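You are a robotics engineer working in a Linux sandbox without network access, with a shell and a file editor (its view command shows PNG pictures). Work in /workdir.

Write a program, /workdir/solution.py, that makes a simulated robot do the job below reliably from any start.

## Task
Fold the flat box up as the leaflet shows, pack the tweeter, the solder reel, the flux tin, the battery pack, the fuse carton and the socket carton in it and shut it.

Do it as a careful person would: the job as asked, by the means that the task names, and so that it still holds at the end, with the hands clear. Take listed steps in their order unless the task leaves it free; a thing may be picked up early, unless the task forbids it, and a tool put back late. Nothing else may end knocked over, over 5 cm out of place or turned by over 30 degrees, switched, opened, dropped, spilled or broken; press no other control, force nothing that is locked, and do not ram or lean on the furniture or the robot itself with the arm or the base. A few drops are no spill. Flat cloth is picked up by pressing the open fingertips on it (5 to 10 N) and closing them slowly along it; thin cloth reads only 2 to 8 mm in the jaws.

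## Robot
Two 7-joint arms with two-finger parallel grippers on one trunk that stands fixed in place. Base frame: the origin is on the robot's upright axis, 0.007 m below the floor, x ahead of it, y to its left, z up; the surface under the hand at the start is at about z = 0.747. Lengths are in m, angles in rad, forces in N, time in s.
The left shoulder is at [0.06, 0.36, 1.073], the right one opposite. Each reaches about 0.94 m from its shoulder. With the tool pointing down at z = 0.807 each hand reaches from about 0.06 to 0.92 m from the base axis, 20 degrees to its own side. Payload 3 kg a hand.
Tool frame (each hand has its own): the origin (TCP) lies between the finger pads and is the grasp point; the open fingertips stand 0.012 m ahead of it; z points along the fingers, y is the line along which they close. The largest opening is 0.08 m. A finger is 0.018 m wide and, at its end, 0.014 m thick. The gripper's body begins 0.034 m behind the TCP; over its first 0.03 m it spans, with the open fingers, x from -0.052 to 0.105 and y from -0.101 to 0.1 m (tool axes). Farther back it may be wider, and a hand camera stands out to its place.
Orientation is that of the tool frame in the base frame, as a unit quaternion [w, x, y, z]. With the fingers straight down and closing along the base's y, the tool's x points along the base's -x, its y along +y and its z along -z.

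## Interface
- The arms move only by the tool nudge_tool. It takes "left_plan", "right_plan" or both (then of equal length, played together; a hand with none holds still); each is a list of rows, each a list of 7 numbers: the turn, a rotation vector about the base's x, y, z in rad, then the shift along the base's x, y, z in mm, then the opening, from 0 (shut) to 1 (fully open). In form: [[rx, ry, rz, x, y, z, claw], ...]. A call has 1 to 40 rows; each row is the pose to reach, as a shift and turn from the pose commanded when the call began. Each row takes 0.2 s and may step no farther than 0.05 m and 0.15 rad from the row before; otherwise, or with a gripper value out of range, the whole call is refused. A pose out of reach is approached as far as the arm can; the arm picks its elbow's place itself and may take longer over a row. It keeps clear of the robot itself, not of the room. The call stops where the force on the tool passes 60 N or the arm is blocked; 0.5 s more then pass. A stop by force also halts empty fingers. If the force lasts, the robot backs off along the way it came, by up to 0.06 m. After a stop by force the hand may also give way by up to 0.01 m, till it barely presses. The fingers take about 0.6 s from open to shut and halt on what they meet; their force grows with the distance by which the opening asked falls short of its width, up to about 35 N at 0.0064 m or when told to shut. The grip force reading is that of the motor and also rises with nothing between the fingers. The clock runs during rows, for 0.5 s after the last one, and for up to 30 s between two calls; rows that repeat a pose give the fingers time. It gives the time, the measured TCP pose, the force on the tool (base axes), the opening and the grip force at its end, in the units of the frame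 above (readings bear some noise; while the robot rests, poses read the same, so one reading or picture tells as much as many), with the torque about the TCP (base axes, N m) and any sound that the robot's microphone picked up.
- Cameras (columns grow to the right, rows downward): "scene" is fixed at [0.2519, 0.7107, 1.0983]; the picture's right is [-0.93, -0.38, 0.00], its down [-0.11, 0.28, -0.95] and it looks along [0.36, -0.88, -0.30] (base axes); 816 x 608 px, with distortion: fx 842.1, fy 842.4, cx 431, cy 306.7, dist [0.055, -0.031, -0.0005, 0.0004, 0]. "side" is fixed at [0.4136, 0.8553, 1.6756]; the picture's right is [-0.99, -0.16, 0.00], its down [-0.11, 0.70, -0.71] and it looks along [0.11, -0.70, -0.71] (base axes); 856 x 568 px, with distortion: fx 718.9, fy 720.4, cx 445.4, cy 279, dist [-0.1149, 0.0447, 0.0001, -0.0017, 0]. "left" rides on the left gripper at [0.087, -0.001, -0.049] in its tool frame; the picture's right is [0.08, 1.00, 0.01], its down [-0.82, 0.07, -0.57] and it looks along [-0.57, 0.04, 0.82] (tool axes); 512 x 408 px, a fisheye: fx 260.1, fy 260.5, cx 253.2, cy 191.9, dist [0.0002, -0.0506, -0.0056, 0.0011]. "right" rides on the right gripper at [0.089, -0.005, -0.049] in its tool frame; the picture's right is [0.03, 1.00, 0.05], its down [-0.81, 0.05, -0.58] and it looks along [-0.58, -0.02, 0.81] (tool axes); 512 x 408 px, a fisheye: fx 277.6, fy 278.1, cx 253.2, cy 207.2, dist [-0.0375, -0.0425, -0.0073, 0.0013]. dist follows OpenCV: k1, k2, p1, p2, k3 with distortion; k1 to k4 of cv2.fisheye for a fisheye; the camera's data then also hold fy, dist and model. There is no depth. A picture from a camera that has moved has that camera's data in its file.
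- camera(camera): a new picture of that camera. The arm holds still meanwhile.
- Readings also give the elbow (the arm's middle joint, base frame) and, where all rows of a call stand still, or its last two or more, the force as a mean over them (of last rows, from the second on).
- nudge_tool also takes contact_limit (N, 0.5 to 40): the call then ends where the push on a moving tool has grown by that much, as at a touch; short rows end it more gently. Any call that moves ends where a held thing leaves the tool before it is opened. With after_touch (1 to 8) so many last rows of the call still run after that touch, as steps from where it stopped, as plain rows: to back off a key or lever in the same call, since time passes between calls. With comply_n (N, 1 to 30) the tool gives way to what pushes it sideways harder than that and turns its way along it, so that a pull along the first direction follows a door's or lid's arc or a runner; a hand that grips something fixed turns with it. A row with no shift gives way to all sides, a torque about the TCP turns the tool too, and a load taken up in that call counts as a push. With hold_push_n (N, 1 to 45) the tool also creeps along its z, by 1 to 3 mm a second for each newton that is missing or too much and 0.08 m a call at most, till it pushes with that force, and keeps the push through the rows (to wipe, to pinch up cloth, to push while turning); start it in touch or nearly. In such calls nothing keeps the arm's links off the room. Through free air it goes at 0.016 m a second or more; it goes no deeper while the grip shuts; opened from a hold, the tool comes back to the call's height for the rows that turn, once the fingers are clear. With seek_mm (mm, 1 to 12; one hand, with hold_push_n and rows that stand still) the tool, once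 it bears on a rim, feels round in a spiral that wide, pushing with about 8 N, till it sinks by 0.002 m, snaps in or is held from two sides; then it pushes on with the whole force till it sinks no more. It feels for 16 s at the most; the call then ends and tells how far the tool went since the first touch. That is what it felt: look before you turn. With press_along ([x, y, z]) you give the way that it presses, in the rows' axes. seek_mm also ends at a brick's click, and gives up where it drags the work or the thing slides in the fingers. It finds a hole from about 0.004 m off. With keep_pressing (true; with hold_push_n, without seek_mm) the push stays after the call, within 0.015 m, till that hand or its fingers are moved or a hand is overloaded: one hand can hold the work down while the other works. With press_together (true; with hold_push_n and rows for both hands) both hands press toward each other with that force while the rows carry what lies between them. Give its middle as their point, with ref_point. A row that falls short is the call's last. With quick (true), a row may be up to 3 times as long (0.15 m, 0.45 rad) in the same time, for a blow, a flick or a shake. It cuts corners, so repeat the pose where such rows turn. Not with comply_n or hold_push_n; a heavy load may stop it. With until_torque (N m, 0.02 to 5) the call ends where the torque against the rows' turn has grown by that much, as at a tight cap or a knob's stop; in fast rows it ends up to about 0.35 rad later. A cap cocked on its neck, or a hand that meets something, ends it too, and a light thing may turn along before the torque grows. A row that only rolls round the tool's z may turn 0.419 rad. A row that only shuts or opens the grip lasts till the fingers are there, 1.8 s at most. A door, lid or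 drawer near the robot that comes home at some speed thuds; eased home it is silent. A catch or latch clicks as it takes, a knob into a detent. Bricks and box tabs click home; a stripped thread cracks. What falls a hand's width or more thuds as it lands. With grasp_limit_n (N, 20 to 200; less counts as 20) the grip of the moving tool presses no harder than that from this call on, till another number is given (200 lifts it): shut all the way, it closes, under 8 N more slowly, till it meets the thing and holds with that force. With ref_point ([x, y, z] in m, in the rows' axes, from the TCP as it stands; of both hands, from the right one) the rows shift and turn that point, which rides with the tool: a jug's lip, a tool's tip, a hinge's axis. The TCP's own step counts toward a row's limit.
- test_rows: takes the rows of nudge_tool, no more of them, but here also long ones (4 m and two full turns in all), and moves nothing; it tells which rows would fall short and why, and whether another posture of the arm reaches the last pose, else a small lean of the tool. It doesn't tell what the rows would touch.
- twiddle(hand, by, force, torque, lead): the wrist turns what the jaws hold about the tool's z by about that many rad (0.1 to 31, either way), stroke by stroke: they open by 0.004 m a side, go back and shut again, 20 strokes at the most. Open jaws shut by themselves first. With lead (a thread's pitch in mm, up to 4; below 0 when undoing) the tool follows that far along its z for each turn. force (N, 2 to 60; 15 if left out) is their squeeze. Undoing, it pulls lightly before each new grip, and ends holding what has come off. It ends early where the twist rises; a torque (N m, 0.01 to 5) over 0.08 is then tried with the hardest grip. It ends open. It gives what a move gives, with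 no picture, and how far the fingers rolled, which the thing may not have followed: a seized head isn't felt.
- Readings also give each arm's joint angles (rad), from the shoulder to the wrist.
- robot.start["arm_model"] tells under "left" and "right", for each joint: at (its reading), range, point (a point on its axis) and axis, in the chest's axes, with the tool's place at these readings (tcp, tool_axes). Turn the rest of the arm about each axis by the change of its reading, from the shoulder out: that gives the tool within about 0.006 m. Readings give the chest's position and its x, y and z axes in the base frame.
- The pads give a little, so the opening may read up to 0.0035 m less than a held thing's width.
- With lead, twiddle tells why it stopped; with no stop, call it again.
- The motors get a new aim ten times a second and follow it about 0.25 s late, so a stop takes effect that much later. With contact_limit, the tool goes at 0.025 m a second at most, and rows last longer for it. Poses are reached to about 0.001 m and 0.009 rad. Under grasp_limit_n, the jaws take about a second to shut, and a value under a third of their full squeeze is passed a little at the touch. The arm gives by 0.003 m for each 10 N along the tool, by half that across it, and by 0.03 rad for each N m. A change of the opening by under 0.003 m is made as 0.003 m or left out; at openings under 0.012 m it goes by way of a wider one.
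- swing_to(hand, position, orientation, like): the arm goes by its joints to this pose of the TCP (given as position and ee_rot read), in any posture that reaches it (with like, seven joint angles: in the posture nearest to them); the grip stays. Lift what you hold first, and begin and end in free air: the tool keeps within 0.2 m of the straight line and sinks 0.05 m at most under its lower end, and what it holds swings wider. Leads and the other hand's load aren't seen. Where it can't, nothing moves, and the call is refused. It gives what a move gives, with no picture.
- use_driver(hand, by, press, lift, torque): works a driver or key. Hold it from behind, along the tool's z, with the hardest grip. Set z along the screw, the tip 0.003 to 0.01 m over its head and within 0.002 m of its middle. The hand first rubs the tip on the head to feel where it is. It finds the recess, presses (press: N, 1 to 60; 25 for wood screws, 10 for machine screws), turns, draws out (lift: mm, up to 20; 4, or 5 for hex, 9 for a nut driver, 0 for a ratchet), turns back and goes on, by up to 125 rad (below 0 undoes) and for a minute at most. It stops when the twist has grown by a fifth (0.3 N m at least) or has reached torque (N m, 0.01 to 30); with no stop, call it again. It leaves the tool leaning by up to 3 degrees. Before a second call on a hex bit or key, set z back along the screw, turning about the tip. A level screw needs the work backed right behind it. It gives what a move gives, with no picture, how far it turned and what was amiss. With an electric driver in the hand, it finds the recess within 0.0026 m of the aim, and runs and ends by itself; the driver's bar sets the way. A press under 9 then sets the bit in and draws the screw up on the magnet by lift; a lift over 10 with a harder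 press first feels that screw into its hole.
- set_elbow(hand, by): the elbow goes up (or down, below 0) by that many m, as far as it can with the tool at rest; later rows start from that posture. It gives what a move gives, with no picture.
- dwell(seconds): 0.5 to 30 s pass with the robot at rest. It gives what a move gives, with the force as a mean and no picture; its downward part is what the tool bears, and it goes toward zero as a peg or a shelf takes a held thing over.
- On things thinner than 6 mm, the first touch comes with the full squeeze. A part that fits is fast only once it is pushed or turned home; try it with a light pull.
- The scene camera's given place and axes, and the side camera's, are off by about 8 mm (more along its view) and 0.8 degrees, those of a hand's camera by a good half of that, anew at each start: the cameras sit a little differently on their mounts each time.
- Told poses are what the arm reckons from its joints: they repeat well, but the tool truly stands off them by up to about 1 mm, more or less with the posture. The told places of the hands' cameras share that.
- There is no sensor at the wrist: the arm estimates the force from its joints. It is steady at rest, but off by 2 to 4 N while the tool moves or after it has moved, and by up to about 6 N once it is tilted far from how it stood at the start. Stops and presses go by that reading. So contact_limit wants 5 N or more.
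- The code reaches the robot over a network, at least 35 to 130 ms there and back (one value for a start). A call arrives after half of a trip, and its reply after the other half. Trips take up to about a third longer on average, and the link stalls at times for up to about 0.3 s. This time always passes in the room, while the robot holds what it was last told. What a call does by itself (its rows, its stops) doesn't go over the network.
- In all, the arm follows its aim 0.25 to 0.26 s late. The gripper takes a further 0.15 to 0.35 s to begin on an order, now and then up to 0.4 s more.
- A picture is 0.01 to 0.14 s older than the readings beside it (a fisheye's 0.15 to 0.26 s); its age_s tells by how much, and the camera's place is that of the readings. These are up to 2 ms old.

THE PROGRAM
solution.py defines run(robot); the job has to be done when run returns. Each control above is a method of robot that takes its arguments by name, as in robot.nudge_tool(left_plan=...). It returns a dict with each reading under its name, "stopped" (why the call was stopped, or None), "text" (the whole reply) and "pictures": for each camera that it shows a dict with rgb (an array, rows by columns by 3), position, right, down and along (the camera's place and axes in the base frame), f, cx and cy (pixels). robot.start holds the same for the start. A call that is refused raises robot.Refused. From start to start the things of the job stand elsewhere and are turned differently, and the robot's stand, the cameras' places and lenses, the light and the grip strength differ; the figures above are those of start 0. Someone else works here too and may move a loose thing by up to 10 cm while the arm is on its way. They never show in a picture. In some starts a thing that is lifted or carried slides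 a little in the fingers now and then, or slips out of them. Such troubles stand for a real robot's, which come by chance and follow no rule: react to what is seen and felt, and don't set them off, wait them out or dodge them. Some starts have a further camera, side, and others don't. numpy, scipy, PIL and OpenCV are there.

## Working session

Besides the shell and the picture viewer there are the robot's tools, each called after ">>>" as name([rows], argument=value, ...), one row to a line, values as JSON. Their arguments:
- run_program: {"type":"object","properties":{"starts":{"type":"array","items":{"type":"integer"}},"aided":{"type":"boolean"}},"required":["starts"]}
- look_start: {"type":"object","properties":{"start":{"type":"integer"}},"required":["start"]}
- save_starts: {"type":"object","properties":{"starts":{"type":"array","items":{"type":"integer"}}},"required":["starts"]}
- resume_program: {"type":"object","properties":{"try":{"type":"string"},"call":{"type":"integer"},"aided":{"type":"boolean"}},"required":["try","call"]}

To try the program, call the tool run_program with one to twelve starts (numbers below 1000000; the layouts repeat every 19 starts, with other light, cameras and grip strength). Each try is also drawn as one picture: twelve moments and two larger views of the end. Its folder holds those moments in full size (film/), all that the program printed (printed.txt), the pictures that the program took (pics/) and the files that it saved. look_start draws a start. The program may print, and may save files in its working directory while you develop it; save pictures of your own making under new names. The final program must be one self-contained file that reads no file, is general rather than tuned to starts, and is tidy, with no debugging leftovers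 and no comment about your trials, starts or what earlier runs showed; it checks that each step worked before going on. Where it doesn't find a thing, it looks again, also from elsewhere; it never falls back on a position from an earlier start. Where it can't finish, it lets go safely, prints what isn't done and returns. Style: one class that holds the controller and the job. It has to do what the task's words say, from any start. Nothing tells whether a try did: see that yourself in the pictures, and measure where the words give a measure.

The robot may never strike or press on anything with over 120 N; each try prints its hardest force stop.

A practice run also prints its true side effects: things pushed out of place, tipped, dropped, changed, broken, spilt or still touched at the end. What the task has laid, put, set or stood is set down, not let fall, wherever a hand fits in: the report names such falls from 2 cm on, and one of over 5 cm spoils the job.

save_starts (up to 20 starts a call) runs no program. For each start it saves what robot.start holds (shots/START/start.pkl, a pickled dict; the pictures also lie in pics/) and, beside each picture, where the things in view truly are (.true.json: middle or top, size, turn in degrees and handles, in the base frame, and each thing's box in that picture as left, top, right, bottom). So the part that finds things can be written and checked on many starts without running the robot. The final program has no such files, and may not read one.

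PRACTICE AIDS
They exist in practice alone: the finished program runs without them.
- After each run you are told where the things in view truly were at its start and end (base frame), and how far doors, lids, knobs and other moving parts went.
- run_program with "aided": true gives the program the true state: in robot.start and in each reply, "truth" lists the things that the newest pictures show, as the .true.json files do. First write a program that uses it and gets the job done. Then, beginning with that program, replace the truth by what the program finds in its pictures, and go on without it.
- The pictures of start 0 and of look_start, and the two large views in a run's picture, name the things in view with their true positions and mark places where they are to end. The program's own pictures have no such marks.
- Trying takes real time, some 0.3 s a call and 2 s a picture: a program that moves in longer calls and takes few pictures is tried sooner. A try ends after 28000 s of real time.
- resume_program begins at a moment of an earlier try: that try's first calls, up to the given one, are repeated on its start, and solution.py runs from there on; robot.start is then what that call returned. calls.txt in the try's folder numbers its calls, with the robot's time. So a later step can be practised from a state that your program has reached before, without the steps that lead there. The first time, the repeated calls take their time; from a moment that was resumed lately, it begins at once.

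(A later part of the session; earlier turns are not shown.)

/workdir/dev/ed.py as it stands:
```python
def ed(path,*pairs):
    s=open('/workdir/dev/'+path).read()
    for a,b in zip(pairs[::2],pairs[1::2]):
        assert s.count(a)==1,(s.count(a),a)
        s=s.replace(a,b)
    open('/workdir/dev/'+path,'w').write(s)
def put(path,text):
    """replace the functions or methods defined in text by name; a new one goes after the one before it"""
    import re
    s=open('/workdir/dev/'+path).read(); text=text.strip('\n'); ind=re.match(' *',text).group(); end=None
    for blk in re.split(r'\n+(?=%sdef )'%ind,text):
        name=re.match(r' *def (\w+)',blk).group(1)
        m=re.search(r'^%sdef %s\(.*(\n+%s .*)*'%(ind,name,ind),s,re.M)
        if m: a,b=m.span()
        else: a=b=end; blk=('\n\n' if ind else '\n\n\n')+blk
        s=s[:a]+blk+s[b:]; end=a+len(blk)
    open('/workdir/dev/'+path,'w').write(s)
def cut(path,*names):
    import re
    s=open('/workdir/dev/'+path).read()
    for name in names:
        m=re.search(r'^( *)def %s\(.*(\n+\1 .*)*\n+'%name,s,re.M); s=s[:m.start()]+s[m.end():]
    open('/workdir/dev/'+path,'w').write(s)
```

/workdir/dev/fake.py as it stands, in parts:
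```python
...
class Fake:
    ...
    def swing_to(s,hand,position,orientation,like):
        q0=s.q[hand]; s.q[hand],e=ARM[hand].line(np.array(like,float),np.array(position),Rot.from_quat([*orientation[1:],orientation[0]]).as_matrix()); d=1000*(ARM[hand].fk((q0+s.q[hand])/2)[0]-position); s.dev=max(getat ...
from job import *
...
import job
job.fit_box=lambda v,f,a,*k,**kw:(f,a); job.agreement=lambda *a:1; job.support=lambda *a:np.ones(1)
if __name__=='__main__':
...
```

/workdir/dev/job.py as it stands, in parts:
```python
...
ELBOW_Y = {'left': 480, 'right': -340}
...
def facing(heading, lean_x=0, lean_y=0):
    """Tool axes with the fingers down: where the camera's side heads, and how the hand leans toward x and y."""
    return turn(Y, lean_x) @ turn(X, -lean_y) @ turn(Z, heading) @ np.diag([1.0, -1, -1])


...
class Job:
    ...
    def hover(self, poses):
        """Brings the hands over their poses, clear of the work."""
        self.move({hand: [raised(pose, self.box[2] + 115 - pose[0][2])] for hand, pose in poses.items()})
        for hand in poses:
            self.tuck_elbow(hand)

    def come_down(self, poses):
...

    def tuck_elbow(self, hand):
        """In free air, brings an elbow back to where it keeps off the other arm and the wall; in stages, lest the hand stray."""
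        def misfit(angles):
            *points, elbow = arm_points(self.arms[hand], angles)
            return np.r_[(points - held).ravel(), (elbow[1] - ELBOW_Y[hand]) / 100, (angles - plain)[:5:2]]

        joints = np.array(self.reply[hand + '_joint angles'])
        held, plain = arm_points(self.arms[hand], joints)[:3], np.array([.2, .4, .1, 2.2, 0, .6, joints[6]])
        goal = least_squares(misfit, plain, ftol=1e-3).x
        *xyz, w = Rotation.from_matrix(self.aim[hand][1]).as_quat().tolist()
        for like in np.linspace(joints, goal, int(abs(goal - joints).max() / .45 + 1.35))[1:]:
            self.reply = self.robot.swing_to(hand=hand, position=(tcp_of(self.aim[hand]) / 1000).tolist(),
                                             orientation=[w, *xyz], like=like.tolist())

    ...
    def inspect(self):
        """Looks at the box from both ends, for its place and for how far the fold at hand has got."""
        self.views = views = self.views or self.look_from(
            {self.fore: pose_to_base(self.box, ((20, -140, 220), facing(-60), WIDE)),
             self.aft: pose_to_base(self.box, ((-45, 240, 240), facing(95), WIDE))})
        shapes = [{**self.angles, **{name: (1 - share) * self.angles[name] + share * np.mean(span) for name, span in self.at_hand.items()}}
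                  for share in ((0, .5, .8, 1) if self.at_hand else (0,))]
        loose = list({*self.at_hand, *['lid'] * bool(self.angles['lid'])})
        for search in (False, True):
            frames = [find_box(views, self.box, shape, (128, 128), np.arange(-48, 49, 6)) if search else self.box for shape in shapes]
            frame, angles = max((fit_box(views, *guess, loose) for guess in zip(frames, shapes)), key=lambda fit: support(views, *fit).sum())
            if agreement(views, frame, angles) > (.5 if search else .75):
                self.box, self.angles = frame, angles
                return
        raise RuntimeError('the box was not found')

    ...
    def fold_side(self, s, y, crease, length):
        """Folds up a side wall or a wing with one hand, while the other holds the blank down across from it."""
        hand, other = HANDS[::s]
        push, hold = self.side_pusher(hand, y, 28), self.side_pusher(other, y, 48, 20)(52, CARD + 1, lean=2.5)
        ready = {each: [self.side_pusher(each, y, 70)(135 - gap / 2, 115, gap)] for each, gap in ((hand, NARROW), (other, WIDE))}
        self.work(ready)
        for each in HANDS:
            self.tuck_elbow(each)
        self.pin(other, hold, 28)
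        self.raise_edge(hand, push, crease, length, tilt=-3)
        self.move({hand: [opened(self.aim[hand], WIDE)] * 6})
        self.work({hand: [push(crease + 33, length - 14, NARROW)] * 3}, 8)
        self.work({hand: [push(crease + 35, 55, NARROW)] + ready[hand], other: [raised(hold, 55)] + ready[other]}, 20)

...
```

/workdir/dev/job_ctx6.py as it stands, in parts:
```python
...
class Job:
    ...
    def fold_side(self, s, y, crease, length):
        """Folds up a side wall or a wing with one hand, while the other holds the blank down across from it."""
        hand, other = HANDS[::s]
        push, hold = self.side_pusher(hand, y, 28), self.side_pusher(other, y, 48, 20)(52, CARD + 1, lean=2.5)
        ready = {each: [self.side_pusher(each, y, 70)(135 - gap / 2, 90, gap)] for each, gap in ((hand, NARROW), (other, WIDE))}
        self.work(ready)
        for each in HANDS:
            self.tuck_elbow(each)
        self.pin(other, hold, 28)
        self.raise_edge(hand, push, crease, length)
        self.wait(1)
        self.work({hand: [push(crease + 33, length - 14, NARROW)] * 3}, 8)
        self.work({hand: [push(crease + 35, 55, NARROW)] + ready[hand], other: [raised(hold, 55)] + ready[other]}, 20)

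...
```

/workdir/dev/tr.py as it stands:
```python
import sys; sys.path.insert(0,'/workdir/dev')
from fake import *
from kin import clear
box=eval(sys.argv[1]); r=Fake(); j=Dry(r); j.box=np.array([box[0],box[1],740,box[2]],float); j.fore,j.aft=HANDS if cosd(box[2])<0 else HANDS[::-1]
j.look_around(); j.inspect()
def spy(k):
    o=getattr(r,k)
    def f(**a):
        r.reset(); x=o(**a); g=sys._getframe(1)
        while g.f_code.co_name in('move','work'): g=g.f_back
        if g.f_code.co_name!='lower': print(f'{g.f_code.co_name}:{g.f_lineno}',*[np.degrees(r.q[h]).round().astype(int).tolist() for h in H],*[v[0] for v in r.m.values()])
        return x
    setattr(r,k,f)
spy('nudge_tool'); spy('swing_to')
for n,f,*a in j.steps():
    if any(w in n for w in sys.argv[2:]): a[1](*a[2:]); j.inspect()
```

```bash
cd /workdir/dev; python - <<'E'
from ed import *
ed('job.py',"self.box[2] + 115 - pose","self.box[2] + 95 - pose","(135 - gap / 2, 115, gap)","(135 - gap / 2, 90, gap)","((20, -140, 220), facing(-60)","((min(20, self.box[0] - 495), -140, 220), facing(-60)")
E
python fake.py "[(431,30,176),(431,0,176),(460,30,186)]"; python tr.py "(431,30,176)" "near side" | cut -c1-120
```

```text
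left 220 [-11.   2. -24.] [-73, 21, 97, 136, -28, 50, -20] [-52, -11, 76, 137, 14, 46, -51]
left 220 [ -5.  30. -31.] [-5, 16, 32, 120, 164, -32, -209] [9, 14, 15, 118, 164, -33, -209]
left 220 [  6.  43. -24.] [9, 14, 15, 118, 164, -33, -209] [9, 14, 15, 118, 164, -33, -209]
left 220 [ -8.  26. -34.] [9, 14, 15, 118, 164, -33, -209] [0, 16, 29, 119, 164, -33, -205]
left 220 [-19.  13. -38.] [0, 16, 29, 119, 164, -33, -205] [-5, 16, 33, 119, 164, -33, -209]
left 95 [ 62.  22. -15.] [-26, 24, 68, 144, 145, -24, -204] [28, -7, 16, 170, 44, 14, -93]
left 220 [ -7.   3. -27.] [-78, 12, 102, 137, -16, 47, -28] [-33, -5, 57, 138, 6, 45, -45]
left 220 [ -7.   3. -27.] [-79, 12, 103, 137, -16, 46, -29] [-33, -5, 57, 138, 6, 45, -45]
left 220 [ -7.   3. -27.] [-79, 12, 103, 137, -16, 46, -29] [-33, -5, 57, 138, 6, 45, -45]
left 220 [ -9.   4. -35.] [-78, 12, 102, 137, -17, 47, -28] [-13, -3, 36, 138, 3, 45, -42]
left 220 [-13.   4. -45.] [-74, 18, 98, 137, -25, 49, -22] [-14, -3, 37, 138, 3, 45, -42]
left 220 [ -8.   4. -33.] [-80, 11, 104, 137, -15, 46, -29] [-12, -3, 36, 138, 3, 45, -42]
left 220 [-12.   3. -39.] [-64, 21, 92, 134, -28, 50, -17] [-15, -1, 42, 135, 1, 45, -38]
left 220 [-18.   6. -55.] [-87, 18, 111, 142, -23, 47, -13] [-30, -11, 54, 142, 13, 45, -40]
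left 220 [-18.   6. -54.] [-88, 17, 112, 142, -22, 47, -14] [-31, -12, 55, 142, 13, 45, -40]
left 220 [-17.   8. -51.] [-89, 17, 113, 142, -21, 47, -14] [-42, -16, 66, 142, 20, 47, -45]
left 220 [-18.   8. -51.] [-89, 17, 113, 142, -21, 47, -14] [-42, -16, 66, 142, 20, 47, -45]
left 220 [-18.   8. -51.] [-89, 17, 113, 142, -21, 47, -14] [-42, -16, 66, 142, 20, 47, -45]
left 220 [-19.   6. -56.] [-86, 19, 110, 142, -24, 48, -12] [-29, -11, 53, 142, 12, 45, -39]
left 220 [-19.   6. -57.] [-85, 20, 109, 141, -25, 48, -12] [-29, -11, 53, 142, 13, 45, -39]
left 95 [-16.  -1. -17.] [12, 37, 35, 114, -26, 28, -22] [-9, 55, 60, 110, -60, 42, -3]
left 220 [-21.   6. -58.] [-83, 22, 107, 141, -28, 49, -9] [-29, -11, 54, 142, 13, 45, -39]
swings 79 61.979087032367374
he near side link=[28, 25, 25]@raise_edge:541 jm=[6, 10, 10]@fold_side:553
the far side jm=[5, 8, 9]@fold_side:560
ides upright link=[-35, 62, 64]@look_from:42 jm=[0, 13, 16]@look_from:42 err=[-105, 0, 0]@look_from:42
ar front ear link=[0, -24, -29]@fold_ear:592 jm=[0, 7, 6]@hover:202 err=[-67, 0, 0]@hover:202
ar front ear
e front wall
ear back ear jm=[9, 6, 14]@hover:202
far back ear
he back wall
 out the lid
he near wing
the far wing link=[25, 31, 21]@raise_edge:536
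ing the flap elb=[-389, -362, -349]@raise_edge:536
ting the lid link=[33, 32, 27]@look_from:42 jm=[6, 10, 13]@shut:719
fold_side:553 [52, -3, 3, 168, 57, 10, -95] [20, 27, 10, 122, 15, 26, -71] 173 151 6 0 -343
hover:202 [52, -3, 3, 168, 57, 10, -95] [22, 26, 15, 122, 11, 26, -81] 122 102 6 0 -269
tuck_elbow:229 [52, -3, 3, 168, 57, 10, -95] [6, 30, 30, 122, -6, 26, -69] 999 999 999 0 0
pin:510 [52, -3, 3, 168, 57, 10, -95] [12, 42, 23, 118, -11, 16, -67] 132 85 6 0 -276
pin:513 [52, -3, 3, 168, 57, 10, -95] [12, 44, 22, 118, -11, 16, -67] 137 84 6 0 -272
hover:202 [55, -3, 8, 166, 55, 9, -85] [12, 44, 22, 118, -11, 16, -67] 130 60 7 0 -271
raise_edge:534 [73, 21, -9, 156, 45, 4, -74] [12, 44, 22, 118, -11, 16, -67] 80 57 18 0 -271
raise_edge:536 [65, 21, -1, 155, 57, 3, -98] [12, 44, 22, 118, -11, 16, -67] 74 28 17 0 -271
raise_edge:536 [65, 21, -2, 155, 58, 3, -98] [12, 44, 22, 118, -11, 16, -67] 71 30 18 0 -271
raise_edge:536 [66, 21, -3, 155, 58, 4, -98] [12, 44, 22, 118, -11, 16, -67] 69 29 19 0 -271
raise_edge:541 [85, 17, -24, 156, 42, 10, -73] [12, 44, 22, 118, -11, 16, -67] 75 42 18 0 -271
fold_side:558 [85, 17, -24, 156, 42, 10, -73] [12, 44, 22, 118, -11, 16, -67] 78 42 18 0 -271
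fold_side:559 [57, 15, 6, 154, 91, 5, -122] [12, 44, 22, 118, -11, 16, -67] 87 55 18 0 -271
fold_side:560 [55, -3, 0, 168, 57, 10, -95] [4, 29, 25, 122, -1, 25, -59] 95 74 6 0 -310
look_from:42 [28, -3, -4, 138, 0, 45, -40] [-6, -16, 27, 147, 10, 48, -78] 179 158 7 0 -327
tuck_elbow:229 [28, -3, -4, 138, 0, 45, -40] [12, -15, 9, 147, 3, 47, -73] 999 999 999 0 0
```

```bash
cd /workdir/dev; python - <<'E'
from ed import *
ed('job.py',"def tuck_elbow(self, hand):","def tuck_elbow(self, hand, slack=None):","ELBOW_Y[hand]) / 100,","ELBOW_Y[hand]) / (slack or ELBOW_Y['w'] if hand == 'left' else 100),",
'''        for hand in poses:
            self.tuck_elbow(hand)
        return views''','''        for hand in poses:
            self.tuck_elbow(hand, 100)
        return views''')
ed('fake.py',"job.fit_box=","job.ELBOW_Y.update(eval(os.environ.get('E','{}')))\njob.fit_box=","np.linalg.norm(d)>22 and","np.linalg.norm(d)>22+(position[2]*1000-850)/3 and")
E
B="[(431,30,176),(431,0,176),(460,30,186),(490,30,180),(530,30,180)]"
(E="{'left':450,'w':35}" python fake.py "$B" near upright lock "far back" shut moving > /tmp/f1.txt 2>&1 &) ; E="{'left':480,'w':50}" python fake.py "$B" near upright lock "far back" shut moving > /tmp/f2.txt 2>&1; sleep 3; tail -n 30 /tmp/f1.txt /tmp/f2.txt
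```

```text
==> /tmp/f1.txt <==
left 220 [-35.   5. -81.] [-76, 33, 102, 140, -41, 55, 0] [-15, -9, 40, 142, 8, 45, -36]
left 95 [ 50.   1. 186.] [149, -31, -128, 135, -31, 22, -40] [53, 20, -24, 133, 46, 27, -94]
left 90 [16. -2. 23.] [141, -9, -101, 164, 15, 6, -65] [63, 2, -16, 160, 51, 12, -92]
left 95 [ 33. -15.  58.] [155, -18, -116, 156, -34, 10, -20] [90, 7, -33, 154, 52, 14, -83]
left 95 [27. -7. 75.] [129, -20, -119, 146, -38, 30, 43] [70, 14, -50, 147, 26, 26, -3]
left 95 [ 49.   1. 166.] [147, -30, -126, 137, -28, 22, -47] [56, 18, -26, 136, 46, 28, -100]
left 95 [ 45.  -2. 118.] [147, -24, -124, 145, -21, 17, -50] [57, 14, -24, 142, 47, 24, -99]
left 90 [ 24.  -7. 276.] [163, -66, -106, 127, -83, 51, 16] [89, 24, -27, 131, 47, 22, -67]
left 90 [ -9.   3. -17.] [46, 21, 13, 134, 9, 15, -41] [7, 32, 46, 131, -42, 20, -4]
left 90 [ 39. -32. 228.] [7, 32, 46, 131, -42, 20, -4] [-99, -22, 161, 131, 40, 20, -63]
left 90 [-162.  111. -180.] [-99, -22, 161, 131, 41, 20, -64] [-200, -77, 259, 127, -90, 61, 16]
left 95 [ 28. -21. 257.] [-73, -33, 137, 124, 57, 31, -69] [3, 44, 57, 123, -58, 32, 9]
left 95 [-19.   3. -15.] [3, 44, 57, 123, -58, 32, 9] [-11, 72, 76, 121, -85, 57, 18]
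left 220 [-27.   4. -71.] [-74, 29, 99, 138, -37, 53, -10] [-12, -5, 35, 140, 4, 45, -40]
left 95 [ 49.   2. 167.] [146, -31, -125, 137, -31, 23, -45] [56, 19, -27, 136, 47, 28, -100]
left 90 [ 21.   8. 308.] [161, -73, -103, 122, -85, 57, 11] [88, 27, -30, 126, 49, 26, -72]
left 90 [ -1.  12. -22.] [88, 27, -30, 126, 49, 26, -72] [40, 24, 15, 129, 5, 17, -42]
left 90 [-17.   4. -26.] [40, 24, 15, 129, 5, 17, -42] [-1, 39, 52, 126, -50, 27, -3]
left 90 [ 41. -23. 271.] [-1, 39, 52, 126, -50, 27, -3] [-104, -25, 162, 127, 39, 23, -66]
left 90 [-150.   84. -172.] [-104, -25, 162, 127, 39, 23, -65] [-200, -74, 257, 122, -86, 58, 11]
left 95 [-167.   98. -187.] [-102, -27, 163, 122, 36, 24, -59] [-194, -81, 260, 117, -89, 64, 13]
swings 113 309.19596046006666
he near side link=[-45, 25, 25, 26, 26]@raise_edge:536 jm=[0, 9, 0, 13, 19]@look_from:42 err=[-103, 0, 0, 0, 0]@look_from:42
ides upright link=[2, 65, 64, 65, 64]@look_from:42 jm=[0, 15, 11, 10, 23]@hover:202 err=[-639, 0, 0, 0, 0]@lower:197
ar front ear jm=[0, 0, 0, 12, 17]@fold_ear:592 err=[-206, 0, 0, 0, 0]@hover:202
e front wall jm=[0, 16, 16, 27, 34]@hover:202 err=[-417, 0, 0, 0, 0]@hover:202
ear back ear jm=[9, 6, 14, 17, 22]@hover:202
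far back ear
he near wing link=[32, 45, 38, 36, 25]@raise_edge:541 jm=[-96, -98, -96, -95, -93]@hover:202 err=[-361, -381, -264, -259, -239]@lower:197
ting the lid link=[36, 31, 27, 29, 32]@look_from:42 jm=[6, 10, 12, 18, 18]@shut:719

==> /tmp/f2.txt <==
left 90 [ 28. -37. 194.] [28, 24, 34, 136, -23, 14, -14] [-66, -28, 136, 132, 60, 27, -73]
left 90 [21. -2. 13.] [137, -11, -100, 167, -20, 2, -27] [110, 2, -53, 163, 58, 9, -84]
left 95 [ 31. -23.  59.] [161, -16, -118, 157, -41, 8, -2] [87, 6, -25, 156, 49, 10, -70]
left 220 [-33.   1. -60.] [-75, 36, 101, 140, -43, 57, 2] [-40, -15, 64, 142, 19, 46, -44]
left 95 [13. -3. 25.] [121, -11, -109, 156, -27, 23, 43] [69, 4, -49, 157, 9, 21, 17]
left 220 [-33.   1. -60.] [-75, 36, 101, 140, -43, 57, 1] [-39, -15, 64, 142, 18, 46, -44]
left 95 [ 47.  -2. 122.] [148, -23, -125, 145, -24, 16, -42] [52, 13, -18, 143, 45, 21, -92]
left 95 [40. -3. 84.] [148, -18, -122, 152, -16, 11, -45] [52, 9, -15, 149, 46, 17, -90]
left 90 [ 20.  15. 322.] [162, -81, -99, 126, -94, 66, 25] [83, 23, -19, 131, 38, 18, -53]
left 90 [-14.   4. -20.] [41, 23, 18, 133, -5, 14, -22] [5, 36, 51, 129, -54, 24, 12]
left 90 [ 34. -34. 238.] [5, 36, 51, 129, -54, 24, 12] [-90, -24, 154, 130, 44, 20, -57]
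left 90 [-135.   94. -164.] [-98, -23, 162, 131, 37, 18, -52] [-195, -70, 256, 126, -87, 56, 25]
left 95 [ 24. -23. 274.] [-74, -33, 140, 122, 54, 29, -59] [6, 44, 55, 122, -60, 32, 18]
left 95 [-17.   3. -15.] [6, 44, 55, 122, -60, 32, 18] [-7, 70, 75, 119, -85, 56, 26]
left 220 [-31.   6. -79.] [-78, 29, 103, 140, -37, 53, -3] [-12, -8, 36, 142, 7, 45, -35]
left 90 [-19.   4. -17.] [2, 35, 51, 130, -50, 23, 1] [-16, 61, 72, 127, -79, 47, 15]
left 95 [ 30.  -9. 312.] [-6, 57, 68, 122, -73, 43, 15] [-99, -25, 163, 126, 35, 21, -55]
left 95 [-121.   83. -159.] [-100, -25, 164, 126, 34, 21, -55] [-191, -69, 255, 121, -83, 55, 18]
left 90 [-18.   2. -16.] [4, 35, 47, 127, -42, 24, -8] [-14, 58, 68, 123, -73, 43, 8]
left 95 [ 29.  -0. 339.] [-7, 59, 67, 118, -71, 45, 10] [-100, -28, 160, 122, 37, 25, -60]
left 95 [-113.   67. -153.] [-103, -27, 163, 122, 35, 24, -58] [-190, -67, 253, 117, -79, 52, 12]
swings 82 340.3816382527909
he near side link=[13, 25, 25, 26, 26]@raise_edge:541 jm=[0, 9, 8, 13, 19]@look_from:42 err=[-96, 0, 0, 0, 0]@look_from:42
ides upright jm=[12, 15, 1, 18, 23]@hover:202
ar front ear link=[94, 46, 43, -13, 59]@fold_ear:592 jm=[3, 7, 7, 11, 17]@hover:202
e front wall
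ear back ear jm=[9, 6, 14, 17, 22]@hover:202
far back ear
he near wing link=[32, 45, 38, 36, 25]@raise_edge:541 jm=[-2, -13, -92, 0, 0]@hover:202 err=[0, 0, -206, -193, -161]@hover:202
ting the lid link=[36, 31, 27, 29, 32]@look_from:42
```

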